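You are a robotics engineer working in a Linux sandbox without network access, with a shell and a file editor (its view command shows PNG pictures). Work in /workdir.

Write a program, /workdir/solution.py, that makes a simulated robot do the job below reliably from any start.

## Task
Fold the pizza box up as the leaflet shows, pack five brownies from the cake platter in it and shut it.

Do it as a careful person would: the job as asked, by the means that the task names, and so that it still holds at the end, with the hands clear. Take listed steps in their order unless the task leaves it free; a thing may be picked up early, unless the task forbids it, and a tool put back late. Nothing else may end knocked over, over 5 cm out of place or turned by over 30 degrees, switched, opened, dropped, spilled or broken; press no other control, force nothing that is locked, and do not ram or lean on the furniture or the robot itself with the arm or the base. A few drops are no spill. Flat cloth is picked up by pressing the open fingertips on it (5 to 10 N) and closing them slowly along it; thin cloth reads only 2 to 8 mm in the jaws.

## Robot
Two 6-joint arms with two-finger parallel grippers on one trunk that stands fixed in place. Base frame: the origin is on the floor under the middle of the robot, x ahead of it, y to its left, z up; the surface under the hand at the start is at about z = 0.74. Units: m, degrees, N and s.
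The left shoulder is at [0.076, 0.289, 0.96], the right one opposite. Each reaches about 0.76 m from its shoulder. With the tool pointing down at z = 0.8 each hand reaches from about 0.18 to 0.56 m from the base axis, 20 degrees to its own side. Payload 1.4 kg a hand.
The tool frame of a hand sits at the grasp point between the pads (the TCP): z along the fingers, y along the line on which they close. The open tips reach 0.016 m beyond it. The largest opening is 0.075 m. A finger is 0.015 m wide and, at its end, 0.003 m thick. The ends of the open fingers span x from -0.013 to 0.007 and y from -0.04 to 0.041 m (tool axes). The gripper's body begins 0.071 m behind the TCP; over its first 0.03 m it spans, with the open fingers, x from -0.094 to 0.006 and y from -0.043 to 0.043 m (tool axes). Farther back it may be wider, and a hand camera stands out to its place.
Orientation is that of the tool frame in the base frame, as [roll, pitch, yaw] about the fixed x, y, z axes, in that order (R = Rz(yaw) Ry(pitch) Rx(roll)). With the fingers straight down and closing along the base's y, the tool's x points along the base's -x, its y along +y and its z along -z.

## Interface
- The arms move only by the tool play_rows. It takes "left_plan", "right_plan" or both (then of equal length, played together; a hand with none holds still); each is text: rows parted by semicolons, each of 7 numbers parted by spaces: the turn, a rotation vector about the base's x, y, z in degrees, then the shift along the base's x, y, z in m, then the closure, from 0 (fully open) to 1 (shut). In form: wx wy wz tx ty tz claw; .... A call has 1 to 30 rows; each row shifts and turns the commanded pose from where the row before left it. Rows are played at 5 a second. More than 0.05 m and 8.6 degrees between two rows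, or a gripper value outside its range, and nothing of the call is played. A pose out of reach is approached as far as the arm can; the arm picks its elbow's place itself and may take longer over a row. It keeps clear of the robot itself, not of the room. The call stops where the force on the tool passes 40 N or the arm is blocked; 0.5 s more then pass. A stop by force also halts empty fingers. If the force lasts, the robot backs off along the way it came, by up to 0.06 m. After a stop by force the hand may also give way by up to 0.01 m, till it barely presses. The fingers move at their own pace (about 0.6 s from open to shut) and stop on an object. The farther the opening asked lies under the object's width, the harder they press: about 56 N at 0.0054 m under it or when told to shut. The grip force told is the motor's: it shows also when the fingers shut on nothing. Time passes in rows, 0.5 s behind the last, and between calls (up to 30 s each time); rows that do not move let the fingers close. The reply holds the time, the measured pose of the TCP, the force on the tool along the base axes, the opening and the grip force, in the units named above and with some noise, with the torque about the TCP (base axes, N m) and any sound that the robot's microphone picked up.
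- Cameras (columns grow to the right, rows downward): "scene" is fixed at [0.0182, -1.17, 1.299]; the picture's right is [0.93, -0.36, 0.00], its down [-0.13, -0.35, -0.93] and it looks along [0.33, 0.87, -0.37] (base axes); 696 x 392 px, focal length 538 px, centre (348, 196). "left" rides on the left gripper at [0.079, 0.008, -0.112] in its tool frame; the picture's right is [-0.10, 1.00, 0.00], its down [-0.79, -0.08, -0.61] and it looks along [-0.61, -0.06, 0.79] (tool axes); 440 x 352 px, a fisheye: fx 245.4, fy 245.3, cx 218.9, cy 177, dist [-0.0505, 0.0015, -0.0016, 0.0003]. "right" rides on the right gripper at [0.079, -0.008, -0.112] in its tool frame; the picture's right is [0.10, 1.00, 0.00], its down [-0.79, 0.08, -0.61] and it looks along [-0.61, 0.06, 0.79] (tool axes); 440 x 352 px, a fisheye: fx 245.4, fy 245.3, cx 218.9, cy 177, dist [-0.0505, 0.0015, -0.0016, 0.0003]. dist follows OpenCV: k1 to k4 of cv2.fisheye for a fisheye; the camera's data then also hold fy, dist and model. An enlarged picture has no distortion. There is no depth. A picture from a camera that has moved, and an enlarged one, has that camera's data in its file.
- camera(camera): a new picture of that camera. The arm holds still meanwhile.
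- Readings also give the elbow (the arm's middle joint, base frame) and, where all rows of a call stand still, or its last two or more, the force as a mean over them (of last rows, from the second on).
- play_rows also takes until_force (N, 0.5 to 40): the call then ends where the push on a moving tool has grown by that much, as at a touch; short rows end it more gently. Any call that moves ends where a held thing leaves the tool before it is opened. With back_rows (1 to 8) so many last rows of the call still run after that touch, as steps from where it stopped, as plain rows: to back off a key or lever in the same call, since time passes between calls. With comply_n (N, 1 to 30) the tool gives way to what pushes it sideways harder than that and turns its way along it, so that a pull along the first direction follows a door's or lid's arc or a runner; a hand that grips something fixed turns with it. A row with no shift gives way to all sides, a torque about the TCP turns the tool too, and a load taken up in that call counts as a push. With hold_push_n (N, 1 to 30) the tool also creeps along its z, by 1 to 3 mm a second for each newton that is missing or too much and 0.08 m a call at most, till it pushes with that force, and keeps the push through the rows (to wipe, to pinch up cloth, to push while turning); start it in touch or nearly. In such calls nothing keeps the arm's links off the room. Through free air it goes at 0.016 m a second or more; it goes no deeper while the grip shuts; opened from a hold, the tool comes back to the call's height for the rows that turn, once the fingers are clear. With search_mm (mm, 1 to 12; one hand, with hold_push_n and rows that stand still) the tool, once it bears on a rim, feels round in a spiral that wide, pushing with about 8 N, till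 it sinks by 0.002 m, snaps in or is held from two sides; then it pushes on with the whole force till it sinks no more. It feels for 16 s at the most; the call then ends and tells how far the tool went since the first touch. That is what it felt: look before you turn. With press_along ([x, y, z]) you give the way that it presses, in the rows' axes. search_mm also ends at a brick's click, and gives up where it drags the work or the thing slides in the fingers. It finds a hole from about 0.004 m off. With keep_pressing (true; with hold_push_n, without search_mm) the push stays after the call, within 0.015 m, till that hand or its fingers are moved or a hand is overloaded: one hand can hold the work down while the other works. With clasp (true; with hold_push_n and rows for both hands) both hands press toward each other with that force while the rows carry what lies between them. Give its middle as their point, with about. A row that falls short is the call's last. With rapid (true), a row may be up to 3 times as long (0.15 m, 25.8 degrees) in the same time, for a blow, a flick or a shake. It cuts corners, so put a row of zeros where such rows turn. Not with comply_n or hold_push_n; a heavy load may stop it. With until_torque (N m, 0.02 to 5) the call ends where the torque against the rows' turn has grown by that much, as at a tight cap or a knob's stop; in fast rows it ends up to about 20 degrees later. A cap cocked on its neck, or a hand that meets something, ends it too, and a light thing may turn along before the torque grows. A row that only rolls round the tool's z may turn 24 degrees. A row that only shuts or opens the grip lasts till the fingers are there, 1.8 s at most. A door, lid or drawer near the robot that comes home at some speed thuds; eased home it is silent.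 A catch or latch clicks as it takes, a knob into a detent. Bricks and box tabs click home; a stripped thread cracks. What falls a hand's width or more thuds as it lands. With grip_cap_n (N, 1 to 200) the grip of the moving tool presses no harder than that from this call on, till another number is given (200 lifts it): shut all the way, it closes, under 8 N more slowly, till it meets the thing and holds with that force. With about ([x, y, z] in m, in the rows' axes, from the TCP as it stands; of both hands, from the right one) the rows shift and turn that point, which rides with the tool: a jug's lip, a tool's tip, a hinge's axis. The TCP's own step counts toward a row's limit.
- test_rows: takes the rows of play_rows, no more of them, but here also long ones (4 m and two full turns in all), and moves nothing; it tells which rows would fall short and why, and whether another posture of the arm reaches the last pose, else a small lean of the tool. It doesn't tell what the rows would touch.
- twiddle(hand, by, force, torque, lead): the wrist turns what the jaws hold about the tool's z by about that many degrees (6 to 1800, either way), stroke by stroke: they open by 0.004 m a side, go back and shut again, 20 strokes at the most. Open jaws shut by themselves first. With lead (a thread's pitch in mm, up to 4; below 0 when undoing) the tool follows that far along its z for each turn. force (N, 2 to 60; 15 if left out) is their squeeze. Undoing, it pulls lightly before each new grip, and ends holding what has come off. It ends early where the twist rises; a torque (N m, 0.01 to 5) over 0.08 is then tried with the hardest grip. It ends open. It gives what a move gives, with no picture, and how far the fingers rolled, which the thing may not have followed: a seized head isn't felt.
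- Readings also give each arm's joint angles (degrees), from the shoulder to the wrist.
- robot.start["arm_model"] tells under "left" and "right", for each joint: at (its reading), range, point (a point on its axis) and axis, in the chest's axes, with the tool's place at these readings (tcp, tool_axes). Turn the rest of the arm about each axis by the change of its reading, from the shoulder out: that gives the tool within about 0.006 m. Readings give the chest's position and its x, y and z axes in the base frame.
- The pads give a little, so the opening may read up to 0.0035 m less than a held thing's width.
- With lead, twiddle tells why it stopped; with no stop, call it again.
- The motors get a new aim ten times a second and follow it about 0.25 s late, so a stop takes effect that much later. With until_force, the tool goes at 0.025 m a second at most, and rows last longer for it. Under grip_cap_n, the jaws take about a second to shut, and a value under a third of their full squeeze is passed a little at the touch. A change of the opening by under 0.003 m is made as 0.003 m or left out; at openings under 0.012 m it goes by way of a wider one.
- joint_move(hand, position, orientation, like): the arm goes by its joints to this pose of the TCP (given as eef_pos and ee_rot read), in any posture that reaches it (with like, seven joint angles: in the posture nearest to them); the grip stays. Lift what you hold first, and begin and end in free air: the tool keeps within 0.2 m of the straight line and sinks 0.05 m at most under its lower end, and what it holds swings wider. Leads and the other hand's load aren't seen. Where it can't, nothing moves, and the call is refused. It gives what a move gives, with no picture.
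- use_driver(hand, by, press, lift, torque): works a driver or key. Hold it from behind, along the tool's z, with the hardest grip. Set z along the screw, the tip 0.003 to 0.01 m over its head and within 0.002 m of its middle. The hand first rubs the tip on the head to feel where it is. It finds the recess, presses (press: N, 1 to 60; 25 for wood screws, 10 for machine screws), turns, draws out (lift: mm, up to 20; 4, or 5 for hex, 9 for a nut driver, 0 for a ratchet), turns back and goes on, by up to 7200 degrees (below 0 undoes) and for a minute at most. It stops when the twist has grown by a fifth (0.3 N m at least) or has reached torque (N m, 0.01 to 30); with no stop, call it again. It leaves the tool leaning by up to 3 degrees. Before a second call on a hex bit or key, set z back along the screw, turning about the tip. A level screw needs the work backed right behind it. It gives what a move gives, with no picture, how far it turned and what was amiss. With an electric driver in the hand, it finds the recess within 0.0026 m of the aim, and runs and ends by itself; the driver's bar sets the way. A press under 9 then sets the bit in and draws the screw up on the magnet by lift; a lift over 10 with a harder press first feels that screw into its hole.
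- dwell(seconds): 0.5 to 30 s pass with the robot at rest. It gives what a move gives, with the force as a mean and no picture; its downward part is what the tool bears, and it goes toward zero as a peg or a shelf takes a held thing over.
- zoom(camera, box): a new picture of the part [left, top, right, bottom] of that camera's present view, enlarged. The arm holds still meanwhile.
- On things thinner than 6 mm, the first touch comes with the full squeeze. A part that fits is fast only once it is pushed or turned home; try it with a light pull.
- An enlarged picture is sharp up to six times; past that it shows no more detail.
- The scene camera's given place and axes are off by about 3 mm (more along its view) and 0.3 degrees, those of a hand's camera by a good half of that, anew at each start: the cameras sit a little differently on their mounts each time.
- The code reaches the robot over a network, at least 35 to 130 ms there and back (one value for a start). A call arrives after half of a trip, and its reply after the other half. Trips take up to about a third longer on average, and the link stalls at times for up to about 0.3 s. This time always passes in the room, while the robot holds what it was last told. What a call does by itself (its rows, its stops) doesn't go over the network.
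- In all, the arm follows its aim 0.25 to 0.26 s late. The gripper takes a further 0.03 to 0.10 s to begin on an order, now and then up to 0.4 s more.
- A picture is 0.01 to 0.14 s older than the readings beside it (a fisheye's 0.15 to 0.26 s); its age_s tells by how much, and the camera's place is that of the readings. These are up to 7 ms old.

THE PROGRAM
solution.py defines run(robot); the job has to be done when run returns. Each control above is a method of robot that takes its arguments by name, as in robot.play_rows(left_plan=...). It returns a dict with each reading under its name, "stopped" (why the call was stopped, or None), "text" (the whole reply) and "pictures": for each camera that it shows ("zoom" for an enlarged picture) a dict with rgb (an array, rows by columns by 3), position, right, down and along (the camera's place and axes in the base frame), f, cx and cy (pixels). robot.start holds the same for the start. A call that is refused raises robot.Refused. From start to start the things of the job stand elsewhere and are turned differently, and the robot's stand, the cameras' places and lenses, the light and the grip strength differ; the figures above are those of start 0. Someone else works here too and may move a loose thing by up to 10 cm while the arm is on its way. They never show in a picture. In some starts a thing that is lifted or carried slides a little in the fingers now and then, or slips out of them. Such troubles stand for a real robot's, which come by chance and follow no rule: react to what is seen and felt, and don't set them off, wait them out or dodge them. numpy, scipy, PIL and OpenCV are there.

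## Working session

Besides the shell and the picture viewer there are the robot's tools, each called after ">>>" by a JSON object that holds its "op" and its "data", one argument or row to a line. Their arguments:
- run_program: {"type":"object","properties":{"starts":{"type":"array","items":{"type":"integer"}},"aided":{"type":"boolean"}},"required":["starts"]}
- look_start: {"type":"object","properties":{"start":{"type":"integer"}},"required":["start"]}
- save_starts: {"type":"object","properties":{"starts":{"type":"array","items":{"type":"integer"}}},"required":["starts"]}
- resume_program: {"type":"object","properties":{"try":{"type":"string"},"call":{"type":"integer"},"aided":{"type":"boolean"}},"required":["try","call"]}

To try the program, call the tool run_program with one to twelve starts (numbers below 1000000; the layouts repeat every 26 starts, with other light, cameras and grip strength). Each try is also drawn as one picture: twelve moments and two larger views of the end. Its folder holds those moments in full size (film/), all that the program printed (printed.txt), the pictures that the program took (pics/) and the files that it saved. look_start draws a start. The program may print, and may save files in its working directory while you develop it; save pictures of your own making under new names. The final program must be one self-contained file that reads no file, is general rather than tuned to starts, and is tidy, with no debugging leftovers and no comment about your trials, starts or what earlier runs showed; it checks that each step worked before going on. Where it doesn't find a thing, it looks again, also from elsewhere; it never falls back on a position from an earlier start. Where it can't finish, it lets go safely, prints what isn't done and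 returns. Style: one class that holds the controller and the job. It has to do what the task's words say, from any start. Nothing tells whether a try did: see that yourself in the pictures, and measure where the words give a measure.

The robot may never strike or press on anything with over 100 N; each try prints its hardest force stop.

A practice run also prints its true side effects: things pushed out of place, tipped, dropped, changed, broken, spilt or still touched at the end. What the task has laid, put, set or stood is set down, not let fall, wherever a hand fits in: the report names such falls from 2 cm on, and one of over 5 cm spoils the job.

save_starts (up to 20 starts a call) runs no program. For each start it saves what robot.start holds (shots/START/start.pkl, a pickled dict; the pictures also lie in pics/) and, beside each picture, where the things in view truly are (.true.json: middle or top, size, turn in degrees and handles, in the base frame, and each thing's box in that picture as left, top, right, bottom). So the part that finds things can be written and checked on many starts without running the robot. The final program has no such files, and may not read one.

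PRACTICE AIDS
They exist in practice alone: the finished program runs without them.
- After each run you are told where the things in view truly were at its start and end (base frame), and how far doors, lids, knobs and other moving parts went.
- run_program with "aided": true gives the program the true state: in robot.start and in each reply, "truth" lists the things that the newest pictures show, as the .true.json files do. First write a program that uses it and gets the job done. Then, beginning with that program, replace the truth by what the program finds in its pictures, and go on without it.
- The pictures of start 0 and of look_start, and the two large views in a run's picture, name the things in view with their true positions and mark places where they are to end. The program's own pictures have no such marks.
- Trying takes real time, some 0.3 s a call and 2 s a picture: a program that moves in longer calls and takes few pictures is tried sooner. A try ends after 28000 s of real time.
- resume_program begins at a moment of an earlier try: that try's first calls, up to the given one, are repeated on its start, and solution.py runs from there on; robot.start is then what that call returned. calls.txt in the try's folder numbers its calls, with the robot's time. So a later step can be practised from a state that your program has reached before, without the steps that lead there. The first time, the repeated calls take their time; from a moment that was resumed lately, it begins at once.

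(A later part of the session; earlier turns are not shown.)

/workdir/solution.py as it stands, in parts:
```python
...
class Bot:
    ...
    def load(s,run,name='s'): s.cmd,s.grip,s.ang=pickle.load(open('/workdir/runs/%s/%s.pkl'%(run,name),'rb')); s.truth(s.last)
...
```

```bash
cd /workdir; ls; ls dev runs | head -80; cat dev/lib1.py
```

```text
dev
pics
runs
shots
solution.py
start0
dev:
cal1.pkl
cal1.py
cal2.py
cal20.pkl
cal3.py
exp0.py
kin0.py
leaflet.png
lib0.py
lib1.py
mont.py
pinch0.py
show.py
stitch.py
top.png
vis0.py

runs:
003_start0
004_start13
005_start0
006_start13
007_start5
008_start5
009_start5
010_start5
011_start5
012_start5
013_start5
014_start25
014_start6
014_start8
015_start31
015_start5
015_start57
015_start83
016_start5
017_start5
018_start20
018_start46
018_start72
019_start20
020_start20
021_start20
022_start20
023_start20
024_start20
025_start20
import numpy as np, pickle, cv2
from scipy.spatial.transform import Rotation as Rot
np.set_printoptions(precision=1,suppress=True,linewidth=200)
def rv(v): return Rot.from_rotvec(np.radians(v)).as_matrix()
def rpy(a): return Rot.from_euler('xyz',a,degrees=True).as_matrix()
def log(R): return np.degrees(Rot.from_matrix(R).as_rotvec())
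def A(*v): return np.array(v,float)
EX,EY,EZ=np.eye(3)
DOWN=np.diag([-1.,1,-1])
def ori(yaw=0,pitch=0,roll=0): return rv([0,0,yaw])@rv([0,-pitch,0])@rv([roll,0,0])@DOWN
def axrot(a,t):
    K=np.array([[0,-a[2],a[1]],[a[2],0,-a[0]],[-a[1],a[0],0]]); return np.eye(3)+np.sin(t)*K+(1-np.cos(t))*K@K
KP=A(80,80,80,10,10,10)
class Arm:
    def __init__(s,start,h):
        m=start['arm_model'][h]; k=[0,1,3,4,5,6]; ch=np.array(start['chest position']); s.h=h
        s.at=np.radians(m['at'])[k]; s.lim=np.radians(m['range'])[k]; s.pt=np.array(m['point'])[k]+ch
        s.ax=np.array(m['axis'])[k]; s.ax/=np.linalg.norm(s.ax,axis=1)[:,None]
        s.tcp=np.array(m['tcp'])+ch; u,_,v=np.linalg.svd(np.array(m['tool_axes']).T); s.R=u@v
        s.dq=np.zeros(6); s.shift=np.zeros(3)
    def fk(s,q):
        R=np.eye(3); t=np.zeros(3); P=[];Ax=[]
        for i in range(6):
            P.append(R@s.pt[i]+t); Ax.append(R@s.ax[i]); Q=axrot(s.ax[i],q[i]-s.at[i])
            t=t+R@(s.pt[i]-Q@s.pt[i]); R=R@Q
        p=R@s.tcp+t; P=np.array(P);Ax=np.array(Ax)
        return p,R@s.R,np.r_[np.cross(Ax,p-P).T,Ax.T],P
    def ik(s,p,R,q=None,slack=0.25):
        q=s.at.copy() if q is None else q.copy()
        for i in range(60):
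            p0,R0,J,_=s.fk(q); e=np.r_[p-p0,0.2*Rot.from_matrix(R@R0.T).as_rotvec()]
            if np.linalg.norm(e)<5e-5: break
            J[3:]*=0.2; d=J.T@np.linalg.solve(J@J.T+1e-4*np.eye(6),e); d*=min(1,0.4/np.abs(d).max())
            q=np.clip(q+d,s.lim[:,0]-slack*A(1,1,0,1,1,1),s.lim[:,1]+slack)
        return q,np.linalg.norm(e)
    def true(s,p,R):
        q,_=s.ik(p,R); p,R,_,_=s.fk(q+s.dq); return p+s.shift,R
    def command(s,p,R,loads=()):
        """loads: (tool point, force the tool exerts)"""
        q,e=s.ik(p-s.shift,R); J=s.fk(q)[2]; q=q-s.dq
        for t,F in loads: q=q+J.T@np.r_[F,np.cross(R@t,F)]/KP
        s.margin=np.degrees(min((q-s.lim[:,0]).min(),(s.lim[:,1]-q).min()))-e*1e4; s.q=q
        return s.fk(q)[:2]
def tip(side,w): return A(-0.002,side*(w/2+0.001),0.016)
class Bot:
    def __init__(s,robot):
        s.r=robot; s.last=robot.start; s.L=[]; s.ang={}
        st=pickle.load(open('/workdir/runs/018_start20/start.pkl','rb'))
        s.arm={h:Arm(st,h) for h in('left','right')}
        for h,(dq,sh) in pickle.load(open('/workdir/dev/cal20.pkl','rb')).items(): s.arm[h].dq=dq; s.arm[h].shift=sh
        s.cmd={h:s.pose(h) for h in s.arm}
        s.grip={h:min(1,max(0,round(1-s.last[h+'_grip_width']/0.075,2))) for h in s.arm}
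        s.B=A(0.376,0.053,0.74); s.RB=rv([0,0,1.3]); s.yaw=1.3; s.truth(s.last)
    def truth(s,r):
        T={t['name']:t for t in r.get('truth',[])}
        s.seen={n[10:]:t['now'] for n,t in T.items() if 'now' in t}; s.ang.update(s.seen)
        if 'pizza box' in T:
            t=T['pizza box']; s.B=A(*t['centre'][:2],0.74); y=(t['yaw']+360)%360-180; s.bz=t['centre'][2]; s.tilt=t['tilt']
            if abs(y-s.yaw)>0.6: s.yaw=y; s.RB=rv([0,0,y])
    def pose(s,h): return np.array(s.last[h+'_eef_pos']),rpy(s.last[h+'_ee_rot'])
    def w(s,h): return s.last[h+'_grip_width']
    def at(s,h,t=(0,0,0.016)):
        p,R=s.arm[h].true(*s.pose(h)); return (p+R@A(*t)-s.B)@s.RB
    def W(s,h,pt,R,t=(0,0,0.016),w=None,F=None,loads=()):
        R=s.RB@R; t=A(*t); L=[(A(*a),s.RB@A(*f)) for a,f in loads]+([(t,s.RB@A(*F))] if F is not None else [])
        p,R=s.arm[h].command(s.B+s.RB@A(*pt)-R@t,R,L)
        if s.arm[h].margin<0: print('LIMIT',h,'%.0f'%s.arm[h].margin,np.degrees(s.arm[h].q).round())
        return (p,R,None if w is None else float(np.clip(1-w/0.075,0,1)))
    def rows(s,h,way,step,turn):
        p,R=s.cmd[h]; g=s.grip[h]; out=[]
        for w in way:
            p1=p if w[0] is None else np.array(w[0],float); R1=R if w[1] is None else w[1]
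            g1=w[2] if len(w)>2 and w[2] is not None else g
            d=log(R1@R.T); n=int(max(1,np.ceil(np.linalg.norm(p1-p)/step),np.ceil(np.linalg.norm(d)/turn)))
            out+=[np.r_[d/n,(p1-p)/n,g+(g1-g)*(i+1)/n] for i in range(n)]; p,R,g=p1,R1,g1
        s.cmd[h]=(p,R); s.grip[h]=g
        return out
    def go(s,left=None,right=None,step=0.04,turn=8,**k):
        P={h:s.rows(h,w,step,turn) for h,w in(('left',left),('right',right)) if w}
        n=max(map(len,P.values()))
        for h in P: P[h]+=[np.r_[np.zeros(6),s.grip[h]]]*(n-len(P[h]))
        for i in range(0,n,30):
            s.last=s.r.play_rows(**{h+'_plan':';'.join(' '.join('%.5f'%v for v in r) for r in P[h][i:i+30]) for h in P},**k)
            bad=[l for l in s.last['text'].split('\n') if 'out of reach' in l]
            if s.last['stopped'] or bad:
                print('STOP',(s.last['stopped'] or bad[0])[-130:]); s.resync(P); break
        s.truth(s.last); s.L.append(dict(cmd=dict(s.cmd),r=s.last)); s.n=len(s.L)
        return s.last
    def resync(s,hands):
        for h in hands:
            a=s.arm[h]; q,_=a.ik(*s.pose(h)); J=a.fk(q)[2]
            s.cmd[h]=a.fk(q-J.T@np.r_[s.last[h+'_contact_force'],s.last[h+'_ft_torque']]/KP)[:2]
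    def mv(s,h,way,**k): return s.go(**{h:way},**k)
    def gr(s,h,w,**k): return s.mv(h,[(None,None,float(np.clip(1-w/0.075,0,1)))],**k)
    def pic(s,c,box=None,tag=''):
        r=s.r.zoom(camera=c,box=box) if box else s.r.camera(camera=c)
        p=r['pictures']['zoom' if box else c]; s.truth(r)
        s.L.append(dict(tag=tag,cam=c,pic=p,cmd=dict(s.cmd),r=s.last,truth=r.get('truth'),ang=dict(s.ang)))
        return p
    def st(s,tag,h,names=None,t=None):
        a={n:round(v) for n,v in s.seen.items() if (n in names if names else abs(v)>=1)}
        print('%s t%.0f'%(tag,s.last['time_s']),a,'B',(s.B[:2]*1e3).round(),s.yaw,s.tilt or '','F',A(*s.last[h+'_contact_force']).round(),'w%.1f'%(s.w(h)*1e3),'' if t is None else (s.at(h,t)*1e3).round())
    def save(s): pickle.dump(s.L,open('L.pkl','wb'))
    def state(s,name): pickle.dump((s.cmd,s.grip,s.ang),open(name+'.pkl','wb'))
    def load(s,run,name='s'): s.cmd,s.grip,s.ang=pickle.load(open('/workdir/runs/%s/%s.pkl'%(run,name),'rb')); s.truth(s.last)
    def wait(s,t): s.last=s.r.dwell(seconds=t); s.truth(s.last)
def cs(a): return np.cos(np.radians(a)),np.sin(np.radians(a))
```

```bash
cd /workdir; cat dev/pinch0.py; cat dev/vis0.py
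```

```text
class Pinch:
    def __init__(s,b,h,o,n,yaw,pitch,r=0.0516,d=0.018):
        s.b,s.h,s.o,s.n,s.r,s.d=b,h,A(*o),A(*n),r,d; s.a=np.cross(s.n,EZ); s.R0=ori(yaw,pitch); s.s=-np.sign(s.R0[:,1]@s.n)
        s.pt=s.o-s.d*s.n+0.003*EZ
    def P(s,rho,w,F=15,Fo=0,z=0.0,grip=None):
        return s.b.W(s.h,s.pt+z*EZ,rv(s.a*rho)@s.R0,tip(s.s,w),w if grip is None else grip,F=(0,0,-F),loads=[(tip(-s.s,w),(0,0,-Fo))])
    def anchor(s): s.pt=s.b.at(s.h,tip(s.s,s.b.w(s.h)))
    def share(s):
        r=s.b.last; F=A(*r[s.h+'_contact_force'])@s.b.RB; M=A(*r[s.h+'_ft_torque'])@s.b.RB
        return 0.5-(M@s.a-0.016*F@s.n)/(max(F[2],1)*(s.b.w(s.h)+0.002))
    def st(s,tag,names=None): s.b.st(tag+' sh%.2f g%.0f'%(s.share(),s.b.last[s.h+'_gripper_force']),s.h,names,tip(s.s,s.b.w(s.h)))
import numpy as np, cv2
from scipy.spatial.transform import Rotation as Rot
from scipy.ndimage import map_coordinates
def mir(p): return [(-x,y) for x,y in p][::-1]
def sym(p): return p+mir(p)
half=[(0.028+0.007,0.2075),(0.037,0.2105),(0.070,0.2105),(0.072,0.2075),(0.094,0.2075),(0.094,0.1535),(0.098,0.1535),(0.098,0.1),(0.0995,0.1),(0.0995,0.1597),(0.136,0.1597),(0.146,0.140),(0.146,0.0995),(0.148,0.0995),(0.148,-0.0995),(0.146,-0.0995),(0.146,-0.137),(0.136,-0.157),(0.0995,-0.157),(0.0995,-0.1),(0.097,-0.1),(0.097,-0.1535),(0.0935,-0.1535),(0.0935,-0.159),(0.101,-0.1605),(0.109,-0.1655),(0.118,-0.1745),(0.1275,-0.1885),(0.1355,-0.205),(0.1355,-0.322),(0.0935,-0.3395),(0.0935,-0.3467),(0.088,-0.3467),(0.076,-0.3887)]
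OUT=np.array(sym(half))
def cam_of(p):
    return np.array(p['position'],float),np.stack([p['right'],p['down'],p['along']],1)
def orth(R):
    u,_,v=np.linalg.svd(R); return u@v
def proj(p,Q):
    r=np.hypot(Q[...,0],Q[...,1])+1e-12
    if p.get('model')=='fisheye':
        th=np.arctan2(r,Q[...,2]); k=p['dist']; t2=th*th
        d=th*(1+t2*(k[0]+t2*(k[1]+t2*(k[2]+t2*k[3]))))/r
    else: d=1/np.maximum(Q[...,2],1e-6)
    return np.stack([p['f']*Q[...,0]*d+p['cx'],p.get('fy',p['f'])*Q[...,1]*d+p['cy']],-1)
def cardness(rgb):
    f=rgb.astype(np.float32)+4
    return (f[...,0]-f[...,2])/(f[...,0]+f[...,2])
def samples(step=0.004):
    P=[];T=[]
    for a,b in zip(OUT,np.roll(OUT,-1,0)):
        L=np.linalg.norm(b-a)
        if L<0.007: continue
        if 0.096<abs(a[0])<0.1 and 0.096<abs(b[0])<0.1: continue
        n=max(1,int(L/step))
        for t in (np.arange(n)+.5)/n: P.append(a+t*(b-a)); T.append((b-a)/L)
    return np.array(P),np.array(T)
SP,ST=samples()
def fit(p,c,R,half_px=0.0):
    """c,R: camera in box frame (z=0 table)"""
    rgb=p['rgb']; lum=cv2.GaussianBlur(rgb[...,0].astype(np.float32)-rgb[...,2]*0.6,(0,0),0.6); cd=cardness(cv2.GaussianBlur(rgb,(0,0),1))
    g=rgb.max(2).astype(np.float32)
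    P=np.c_[SP,np.full(len(SP),0.003)]; N=np.c_[-ST[:,1],ST[:,0],np.zeros(len(SP))]
    for rad in (30,30,20,12,8,5,3,3,2):
        u=proj(p,(P-c)@R); t=proj(p,(P+0.001*np.c_[ST,np.zeros(len(SP))]-c)@R)-u; t/=np.linalg.norm(t,axis=1,keepdims=True)
        n=np.c_[-t[:,1],t[:,0]]; n*=np.sign(((proj(p,(P+0.001*N-c)@R)-u)*n).sum(1))[:,None]
        s=np.arange(-rad-3,rad+3.01,0.5); xy=u[:,None]+s[None,:,None]*n[:,None]-half_px
        S=lambda im:map_coordinates(im,[xy[...,1],xy[...,0]],order=1,cval=0)
        v=S(lum); d=v[:,4:-8]-v[:,8:-4]; C=S(cd); G=S(g)
        ok=(C[:,:-12]>0.15)&(C[:,12:]<0.12)&(G[:,12:]>75)
        d=d*ok; k=d.argmax(1); m=(d.max(1)>12)&(k>0)&(k<d.shape[1]-1); k=np.clip(k,1,d.shape[1]-2); i=np.arange(len(k))
        d=v[:,4:-8]-v[:,8:-4]
        den=d[i,k-1]-2*d[i,k]+d[i,k+1]; off=s[k+6]+0.5*np.clip(0.5*(d[i,k-1]-d[i,k+1])/np.minimum(den,-1e-3),-1,1)
        tgt=u+off[:,None]*n
        for it in range(4):
            f=lambda x:((proj(p,(P-c-x[:3])@(Rot.from_rotvec(x[3:]).as_matrix()@R))-tgt)*n).sum(1)[m]
            r=f(np.zeros(6)); J=np.stack([(f(e*1e-5)-r)/1e-5 for e in np.eye(6)],1)
            w=1/(1+(r/(rad/4))**2)
            x=-np.linalg.solve(J.T@(J*w[:,None])+np.diag([1e4]*3+[2e2]*3),J.T@(w*r))
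            c=c+x[:3]; R=Rot.from_rotvec(x[3:]).as_matrix()@R
    return c,R,m,r,tgt
```

View /workdir/dev/leaflet.png

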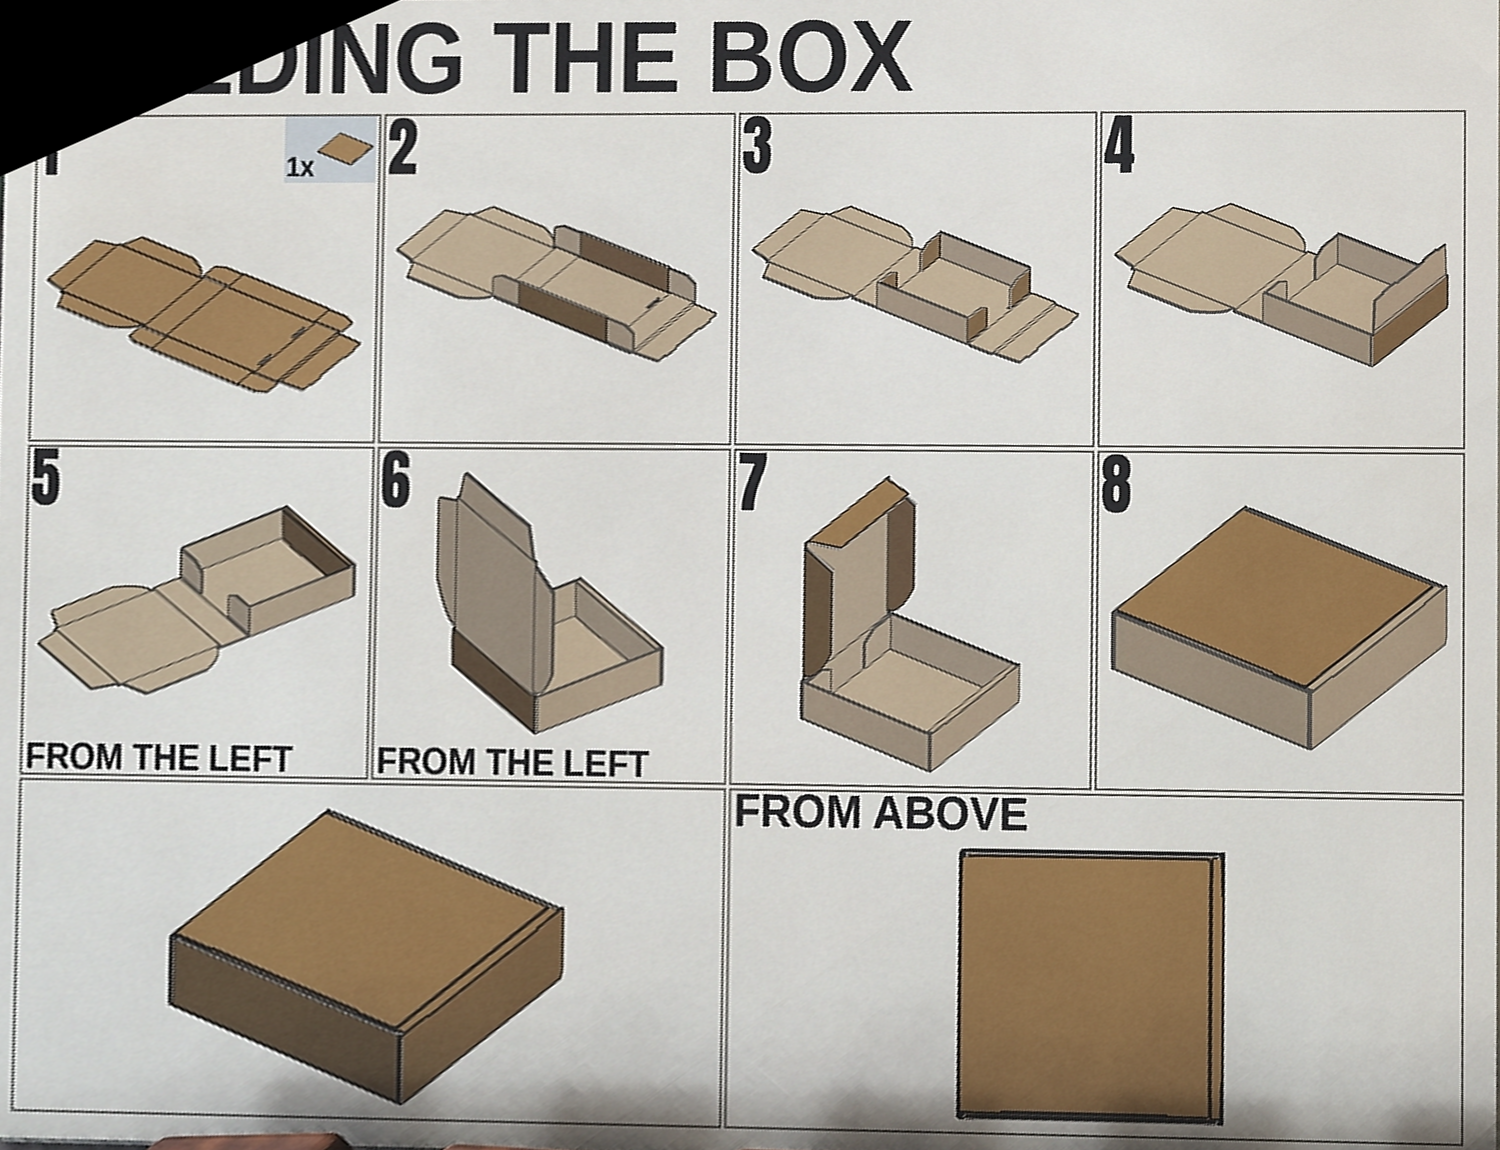

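```bash
cd /workdir; head -30 runs/025_start20/printed.txt; ls runs/021_start20 runs/021_start20/film runs/021_start20/pics; cat dev/mont.py dev/show.py; cat solution.py | tail -40
```

```text
LIMIT left -1 [ 19.  59.  32.  89.  90. -23.]
hold t6 {'left side': 0} B [376.  53.] 1.3  F [ 0. -0. 29.] w0.0 [-53.  -9.   0.]
STOP  out of reach, approached as far as the arm can: row 4 (row 4: the arm would meet the other arm; short by 0.004 m and 1.0 degrees)
STOP  out of reach, approached as far as the arm can: row 1 (row 1: the arm would meet the other arm; short by 0.006 m and 1.0 degrees)
(-90, 15, 6, 0.075, 12, 6) at [153.  64.  -3.] pre [148.  64.  -3.] F [ 5. -1.  5.] up [148.  64.  -3.] F [ 5. -0.  5.] ANG 0.0 [376.  53.] 1.3
STOP  out of reach, approached as far as the arm can: row 4 (row 4: the arm would meet the other arm; short by 0.006 m and 1.0 degrees)
STOP  out of reach, approached as far as the arm can: row 1 (row 1: the arm would meet the other arm; short by 0.004 m and 0.0 degrees)
(-90, 15, 6, 0.075, 8, 4) at [152.  62.  -2.] pre [144.  62.  -2.] F [6. 0. 4.] up [144.  62.  -2.] F [5. 0. 2.] ANG -0.0 [376.  53.] 1.3
LIMIT left -24 [ 15.  82.  13.  93.  57. -70.]
LIMIT left -4 [ 15.  85.  13.  91.  57. -70.]
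LIMIT left -5 [ 17.  80.  35.  93.  56. -68.]
STOP each, approached as far as the arm can: row 6 (row 6: joint 4 at its end (1 is at the shoulder); short by 0.009 m and 3.0 degrees)
LIMIT left -6 [ 17.  78.  34.  94.  54. -67.]
LIMIT left -7 [ 17.  76.  34.  95.  54. -67.]
STOP each, approached as far as the arm can: row 6 (row 6: joint 4 at its end (1 is at the shoulder); short by 0.005 m and 0.0 degrees)
(-90, 30, 18, 0.04, 10, 5) at [160.  61.  -1.] pre [144.  61.  -1.] F [ 8. -1.  4.] up [143.  60.   0.] F [ 8.  1. -2.] ANG 0.8 [376.  53.] 1.3
LIMIT left -38 [ 15.  85.  13.  90.  57. -70.]
LIMIT left -50 [ 15.  80.  18.  91.  57. -70.]
   flat -0.0
STOP  out of reach, approached as far as the arm can: row 4 (row 4: the arm would meet the other arm; short by 0.003 m and 1.0 degrees)
STOP  out of reach, approached as far as the arm can: row 1 (row 1: the arm would meet the other arm; short by 0.005 m and 1.0 degrees)
(-90, 0, 6, 0.075, 12, 6) at [155.  59.  -4.] pre [144.  59.  -4.] F [ 7. -1.  4.] up [144.  59.  -4.] F [ 8. -0.  5.] ANG -0.0 [376.  53.] 1.3
   flat 1.4
LIMIT left -153 [20. 74. 28. 77. 90. 23.]
LIMIT left -137 [20. 79. 24. 76. 90. 23.]
STOP  approached as far as the arm can: row 6 (row 6: the arm can't take that pose from this posture; short by 0.003 m and 4.0 degrees)
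LIMIT left -124 [20. 80. 24. 75. 90. 23.]
LIMIT left -123 [20. 82. 25. 74. 91. 23.]
LIMIT left -74 [22. 86. 24. 92. 87. 23.]
LIMIT left -56 [22. 84. 20. 95. 86. 23.]
runs/021_start20:
L.pkl
calls.txt
film
film.png
pics
printed.txt
s.pkl
solution.py

runs/021_start20/film:
00_0s.png
01_14s.png
02_20s.png
03_32s.png
04_37s.png
05_51s.png
06_58s.png
07_73s.png
08_79s.png
09_94s.png
10_100s.png
11_109s.png

runs/021_start20/pics:
062_left.json
062_left.png
import pickle,sys,numpy as np,cv2
from PIL import Image
def mont(ims,cols,out='/tmp/a.png',scale=1,labels=None):
    h=max(i.shape[0] for i in ims); w=max(i.shape[1] for i in ims)
    rows=(len(ims)+cols-1)//cols
    M=np.zeros((rows*h,cols*w,3),np.uint8)
    for k,i in enumerate(ims):
        i=np.ascontiguousarray(i).copy()
        if labels: cv2.putText(i,str(labels[k]),(4,16),0,0.55,(255,0,0),2)
        M[k//cols*h:k//cols*h+i.shape[0],k%cols*w:k%cols*w+i.shape[1]]=i
    if scale!=1: M=cv2.resize(M,None,fx=scale,fy=scale,interpolation=cv2.INTER_AREA if scale<1 else cv2.INTER_CUBIC)
    Image.fromarray(M).save(out)
import sys,glob; sys.path.insert(0,'/workdir/dev')
from mont import *
d=sorted(glob.glob('/workdir/runs/*'))[-1] if sys.argv[1]=='last' else glob.glob('/workdir/runs/%s*'%sys.argv[1])[0]
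L=[e for e in pickle.load(open(d+'/L.pkl','rb')) if 'pic' in e]
idx=eval('list(range(len(L)))[%s]'%sys.argv[2]) if ':' in sys.argv[2] else eval('[%s]'%sys.argv[2])
mont([L[i]['pic']['rgb'] for i in idx],int(sys.argv[3]) if len(sys.argv)>3 else 4,scale=float(sys.argv[4]) if len(sys.argv)>4 else 0.8,labels=['%d %s'%(i,L[i]['tag']) for i in idx])
        for i in range(0,n,30):
            s.last=s.r.play_rows(**{h+'_plan':';'.join(' '.join('%.5f'%v for v in r) for r in P[h][i:i+30]) for h in P},**k)
            bad=[l for l in s.last['text'].split('\n') if 'out of reach' in l]
            if s.last['stopped'] or bad:
                print('STOP',(s.last['stopped'] or bad[0])[-130:]); s.resync(P); break
        s.truth(s.last); s.L.append(dict(cmd=dict(s.cmd),r=s.last)); s.n=len(s.L)
        return s.last
    def resync(s,hands):
        for h in hands:
            a=s.arm[h]; q,_=a.ik(*s.pose(h)); J=a.fk(q)[2]
            s.cmd[h]=a.fk(q-J.T@np.r_[s.last[h+'_contact_force'],s.last[h+'_ft_torque']]/KP)[:2]
    def mv(s,h,way,**k): return s.go(**{h:way},**k)
    def gr(s,h,w,**k): return s.mv(h,[(None,None,float(np.clip(1-w/0.075,0,1)))],**k)
    def pic(s,c,box=None,tag=''):
        r=s.r.zoom(camera=c,box=box) if box else s.r.camera(camera=c)
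        p=r['pictures']['zoom' if box else c]; s.truth(r)
        s.L.append(dict(tag=tag,cam=c,pic=p,cmd=dict(s.cmd),r=s.last,truth=r.get('truth'),ang=dict(s.ang)))
        return p
    def st(s,tag,h,names=None,t=None):
        a={n:round(v) for n,v in s.seen.items() if (n in names if names else abs(v)>=1)}
        print('%s t%.0f'%(tag,s.last['time_s']),a,'B',(s.B[:2]*1e3).round(),s.yaw,s.tilt or '','F',A(*s.last[h+'_contact_force']).round(),'w%.1f'%(s.w(h)*1e3),'' if t is None else (s.at(h,t)*1e3).round())
    def save(s): pickle.dump(s.L,open('L.pkl','wb'))
    def state(s,name): pickle.dump((s.cmd,s.grip,s.ang),open(name+'.pkl','wb'))
    def load(s,run,name='s'): s.cmd,s.grip,s.ang=pickle.load(open('/workdir/runs/%s/%s.pkl'%(run,name),'rb')); s.truth(s.last)
    def wait(s,t): s.last=s.r.dwell(seconds=t); s.truth(s.last)
def cs(a): return np.cos(np.radians(a)),np.sin(np.radians(a))
def run(robot):
    b=Bot(robot); h='left'; N=['left side']; ang=lambda:b.ang['left side']
    RH=ori(80,15,0); H=lambda x,y,z,F=0: b.W('right',[x,y,z],RH,w=0,F=(0,0,-F))
    b.go(left=[b.W(h,[0.12,0.12,0.15],ori(-45))],right=[H(-0.05,0.0,0.1),H(-0.05,0.0,0.02)]); b.go(right=[H(-0.05,0,0.003),H(-0.05,0,0.003,28)],step=0.02); b.st('hold','right',N,(0,0,0.016))
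    for yaw,pitch,lean,w,pre,down in ((-90,15,6,0.075,12,6),(-90,15,6,0.075,8,4),(-90,30,18,0.04,10,5),(-90,0,6,0.075,12,6),(0,0,0,0.0,12,6),(0,0,0,0.04,12,6),(-90,30,6,0.075,12,6)):
        R=rv([0,lean,0])@ori(yaw,pitch); t=tip(1,w)-A(0,0.001,0) if yaw else A(0.002,0,0.016)
        P=lambda x,z,F=(0,0,0): b.W(h,[0.148+x,0.06,z],R,t,w,F=F)
        b.mv(h,[P(0.006,0.04),P(0.006,0.015)]); b.mv(h,[P(0.006,0.0),P(0.006,0,(0,0,-down))],step=0.015); s='%s at %s'%((yaw,pitch,lean,w,pre,down),(b.at(h,t)*1e3).round())
        b.mv(h,[P(0,0,(-pre,0,-down))],step=0.012); s+=' pre %s F %s'%((b.at(h,t)*1e3).round(),A(*b.last['left_contact_force']).round())
        b.mv(h,[P(0,0,(-pre,0,2)),P(-0.001,0.009,(-pre,0,3))],step=0.006); s+=' up %s F %s'%((b.at(h,t)*1e3).round(),A(*b.last['left_contact_force']).round())
        print(s,'ANG',ang(),(b.B[:2]*1e3).round(),b.yaw)
        b.mv(h,[P(0.012,0.012),P(0.01,0.04)]); 
        if ang()>1: b.mv(h,[P(-0.012,0.04),P(-0.012,0.003,(0,0,-8)),P(-0.012,0.04)],step=0.02); print('   flat',ang())
    b.state('s'); b.save()
```

View /workdir/start0/pics/000_scene.png

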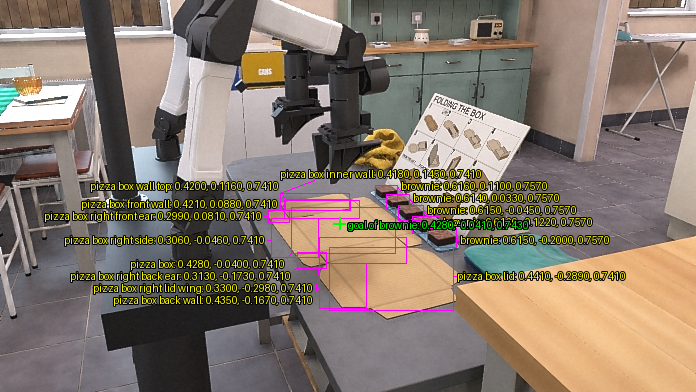

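```bash
cd /workdir; python -c "
import pickle,numpy as np
np.set_printoptions(precision=4,suppress=True,linewidth=200)
for n in (0,20):
    s=pickle.load(open('shots/%d/start.pkl'%n,'rb'))
    for h in ('left','right'):
        m=s['arm_model'][h]
        print(h,m['at']);
        if n==0: print(m['range']); print(np.array(m['point']));print(np.array(m['axis']));print(m['tcp'],m['tool_axes'])
    print(s['chest position'],s['chest axes'])
print(s.keys())
"; sed -n '/^def run/,$p' runs/020_start20/solution.py; cat runs/020_start20/printed.txt
```

```text
left [34.57, 21.57, 0.0, 84.81, 73.27, 89.53, 34.23]
[[-148.0, 173.0], [-88.0, 118.0], [0.0, 0.0], [2.0, 175.0], [-88.0, 88.0], [2.0, 178.0], [-118.0, 118.0]]
[[ 0.06    0.3    -0.0409]
 [ 0.0765  0.2886  0.    ]
 [ 0.0765  0.2886  0.    ]
 [ 0.1564  0.2336  0.2455]
 [ 0.3638  0.0906  0.234 ]
 [ 0.3968  0.0679  0.1603]
 [ 0.3642  0.09    0.1247]]
[[ 0.      0.     -1.    ]
 [ 0.5675  0.8234  0.    ]
 [ 0.      0.      0.    ]
 [ 0.5675  0.8234  0.    ]
 [ 0.5675  0.8234  0.    ]
 [ 0.8234 -0.5674  0.0062]
 [-0.0005  0.0103  0.9999]]
[0.3203, 0.0889, -0.0063] [[-1.0, 0.0059, -0.0006], [0.0059, 0.9999, -0.0103], [0.0005, -0.0103, -0.9999]]
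right [16.45, 13.87, 0.0, 95.12, 70.8, 89.54, 16.48]
[[-148.0, 173.0], [-88.0, 118.0], [0.0, 0.0], [2.0, 175.0], [-88.0, 88.0], [2.0, 178.0], [-118.0, 118.0]]
[[ 0.06   -0.3    -0.0409]
 [ 0.0792 -0.2943  0.    ]
 [ 0.0792 -0.2943  0.    ]
 [ 0.1399 -0.2764  0.2563]
 [ 0.3808 -0.2052  0.2333]
 [ 0.4189 -0.194   0.1595]
 [ 0.3811 -0.2049  0.124 ]]
[[ 0.      0.      1.    ]
 [-0.2832  0.9591  0.    ]
 [ 0.      0.      0.    ]
 [-0.2832  0.9591  0.    ]
 [-0.2832  0.9591  0.    ]
 [-0.9591 -0.2832 -0.0036]
 [ 0.0012  0.0088 -1.    ]]
[0.3373, -0.2037, -0.007] [[-1.0, 0.0005, -0.0012], [0.0005, 1.0, 0.0088], [0.0012, 0.0088, -1.0]]
[0.0001, 0.0, 0.9598] [[1.0, 0.0, 0.0], [0.0, 1.0, 0.0], [0.0, 0.0, 1.0]]
left [28.44, 11.52, 0.0, 85.03, 83.24, 90.4, 28.39]
right [-30.93, 5.0, 0.0, 93.09, 81.46, 90.61, -30.4]
[0.0003, 0.0, 0.96] [[1.0, 0.0, 0.0], [0.0, 1.0, 0.0], [0.0, 0.0, 1.0]]
dict_keys(['stopped', 'text', 'time_s', 'left_eef_pos', 'left_ee_rot', 'left_contact_force', 'left_ft_torque', 'left_grip_width', 'left_gripper_force', 'left_joint angles', 'left_elbow', 'right_eef_pos', 'right_ee_rot', 'right_contact_force', 'right_ft_torque', 'right_grip_width', 'right_gripper_force', 'right_joint angles', 'right_elbow', 'chest position', 'chest axes', 'pictures', 'arm_model'])
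def run(robot):
    b=Bot(robot)
    b.go(right=[b.W('right',[-0.03,-0.3,0.2],ori(45))])
    def side(h,name,o,n,yaw,pitch,rho1):
        p=Pinch(b,h,o,n,yaw,pitch); N=[name]; W=lambda:b.w(h); ang=lambda:b.ang.get(name,0)
        b.mv(h,[p.P(-2.3,0.075,0,z=0.06),p.P(-2.3,0.075,0,z=0.02)]); b.mv(h,[p.P(-2.3,0.075,0),p.P(-2.3,0.075,16,9)],step=0.015); p.st('down',N)
        b.mv(h,[p.P(-2.3,0.075,16+i*0.1,9,grip=0.057) for i in range(6)],grip_cap_n=17); p.st('pinch',N)
        p.anchor(); w=W()
        b.mv(h,[p.P(-2,w,24,0,grip=0.054),p.P(3,w,24,grip=0.054),p.P(10,w,24,grip=0.053)],turn=4,grip_cap_n=15); p.st('lift',N)
        if ang()<5: b.mv(h,[p.P(0,0.075,0,z=0.1)],grip_cap_n=200); return
        p.anchor(); w=W()
        b.mv(h,[p.P(r,w-(r-10)*1e-4,22,grip=0.045) for r in np.linspace(10,rho1,6)[1:]],grip_cap_n=12); p.st('stroke',N); b.pic(h); p.anchor(); rho=rho1
        for k in range(3):
            b.mv(h,[p.P(rho,0.070,10),p.P(rho/2,0.070,12),p.P(0,0.070,20)],grip_cap_n=200); p.st('back',N)
            w=0.0516*np.cos(np.radians(ang()))+0.003+(p.o-p.pt)@p.n
            b.mv(h,[p.P(0,w,20+i*0.1,grip=0.02) for i in range(8)],grip_cap_n=12); p.st('pinch',N); p.anchor(); w=W()
            if ang()>65: break
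            rho=30
            b.mv(h,[p.P(r,w-r*1e-4,20,grip=0.015) for r in np.linspace(0,rho,5)[1:]]); p.st('stroke',N); p.anchor()
            if ang()>75: break
        for rho in (10,20,30):
            w=max(0.004,(p.o-p.pt)@p.n+0.002)
            b.mv(h,[p.P(rho,w,15+0.1*i,grip=0) for i in range(7)],grip_cap_n=12); p.st('over%d'%rho,N)
            b.mv(h,[p.P(rho,0.05,12,z=0.0),p.P(rho,0.05,12.1)],grip_cap_n=200); p.st('free',N)
            if ang()>85: break
        b.pic(h)
        b.mv(h,[p.P(15,0.05,0,z=0.01),p.P(10,0.05,0,z=0.1)]); b.last=robot.dwell(seconds=3); b.truth(b.last); p.st('dwell',N)
    side('left','left side',(0.0964,0.05,0),EX,-90,10,48)
    b.state('s'); b.save()
down sh-0.00 g0 t7 {'left side': 0} B [376.  53.] 1.3  F [-3. -1. 23.] w74.5 [77. 53. -3.]
pinch sh0.76 g15 t14 {'left side': 0} B [378.  53.] 1.3  F [ 0. -1. 24.] w62.5 [83. 53. -4.]
lift sh1.16 g12 t15 {'left side': 13} B [378.  53.] 1.3  F [ 2. -0. 24.] w61.9 [80. 53. -4.]
stroke sh0.66 g0 t17 {'left side': 7} B [378.  53.] 1.3  F [-3. -1. 25.] w45.0 [74. 57. -5.]
back sh0.96 g0 t20 {'left side': 7} B [378.  53.] 1.3  F [-1. -1. 20.] w69.7 [83. 54. -3.]
pinch sh0.98 g8 t22 {'left side': 7} B [378.  53.] 1.3  F [-1. -1. 21.] w62.3 [84. 54. -3.]
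STOP stopped in row 4 (left hand): the arm was blocked (hand on something outside); the commanded pose is now the measured one
stroke sh-0.71 g0 t24 {'left side': 15} B [376.  53.] 1.3  F [-1. -0.  0.] w47.9 [94. 53.  3.]
back sh0.93 g0 t26 {'left side': 15} B [375.  52.] 1.3  F [-0.  0. 18.] w69.7 [93. 56. -3.]
pinch sh0.98 g8 t28 {'left side': 15} B [375.  52.] 1.3  F [ 0. -0. 19.] w50.5 [93. 54. -3.]
stroke sh0.97 g15 t30 {'left side': 46} B [375.  52.] 1.3  F [ 0. -0. 24.] w46.5 [89. 55. -4.]
back sh0.95 g0 t32 {'left side': 15} B [375.  52.] 1.3  F [ 0. -0. 20.] w69.3 [97. 55. -3.]
pinch sh0.94 g14 t34 {'left side': 15} B [375.  53.] 1.3  F [-1. -0. 21.] w47.1 [98. 54. -3.]
stroke sh0.97 g10 t35 {'left side': 43} B [375.  53.] 1.3  F [-2.  0. 27.] w46.5 [90. 54. -3.]
over10 sh0.91 g9 t38 {'left side': 30} B [375.  53.] 1.3  F [ 2.  0. 15.] w46.4 [93. 52. -1.]
free sh0.91 g0 t39 {'left side': 19} B [375.  52.] 1.3  F [ 1.  0. 12.] w50.2 [96. 55. -1.]
over20 sh0.95 g8 t41 {'left side': 31} B [375.  52.] 1.3  F [ 4.  2. 17.] w46.9 [92. 53. -2.]
free sh0.69 g0 t42 {'left side': 17} B [375.  52.] 1.3  F [ 1.  0. 11.] w49.6 [94. 54. -1.]
over30 sh-0.61 g0 t44 {'left side': 16} B [376.  53.] 1.3  F [ 1. -0. 17.] w4.6 [93. 52. -2.]
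free sh0.65 g0 t46 {'left side': 15} B [376.  52.] 1.3  F [-0.  0. 13.] w49.4 [93. 54. -1.]
dwell sh0.17 g0 t51 {'left side': 15} B [371.  52.] 2.0  F [ 0.  0. -2.] w50.2 [84. 56. 85.]
```

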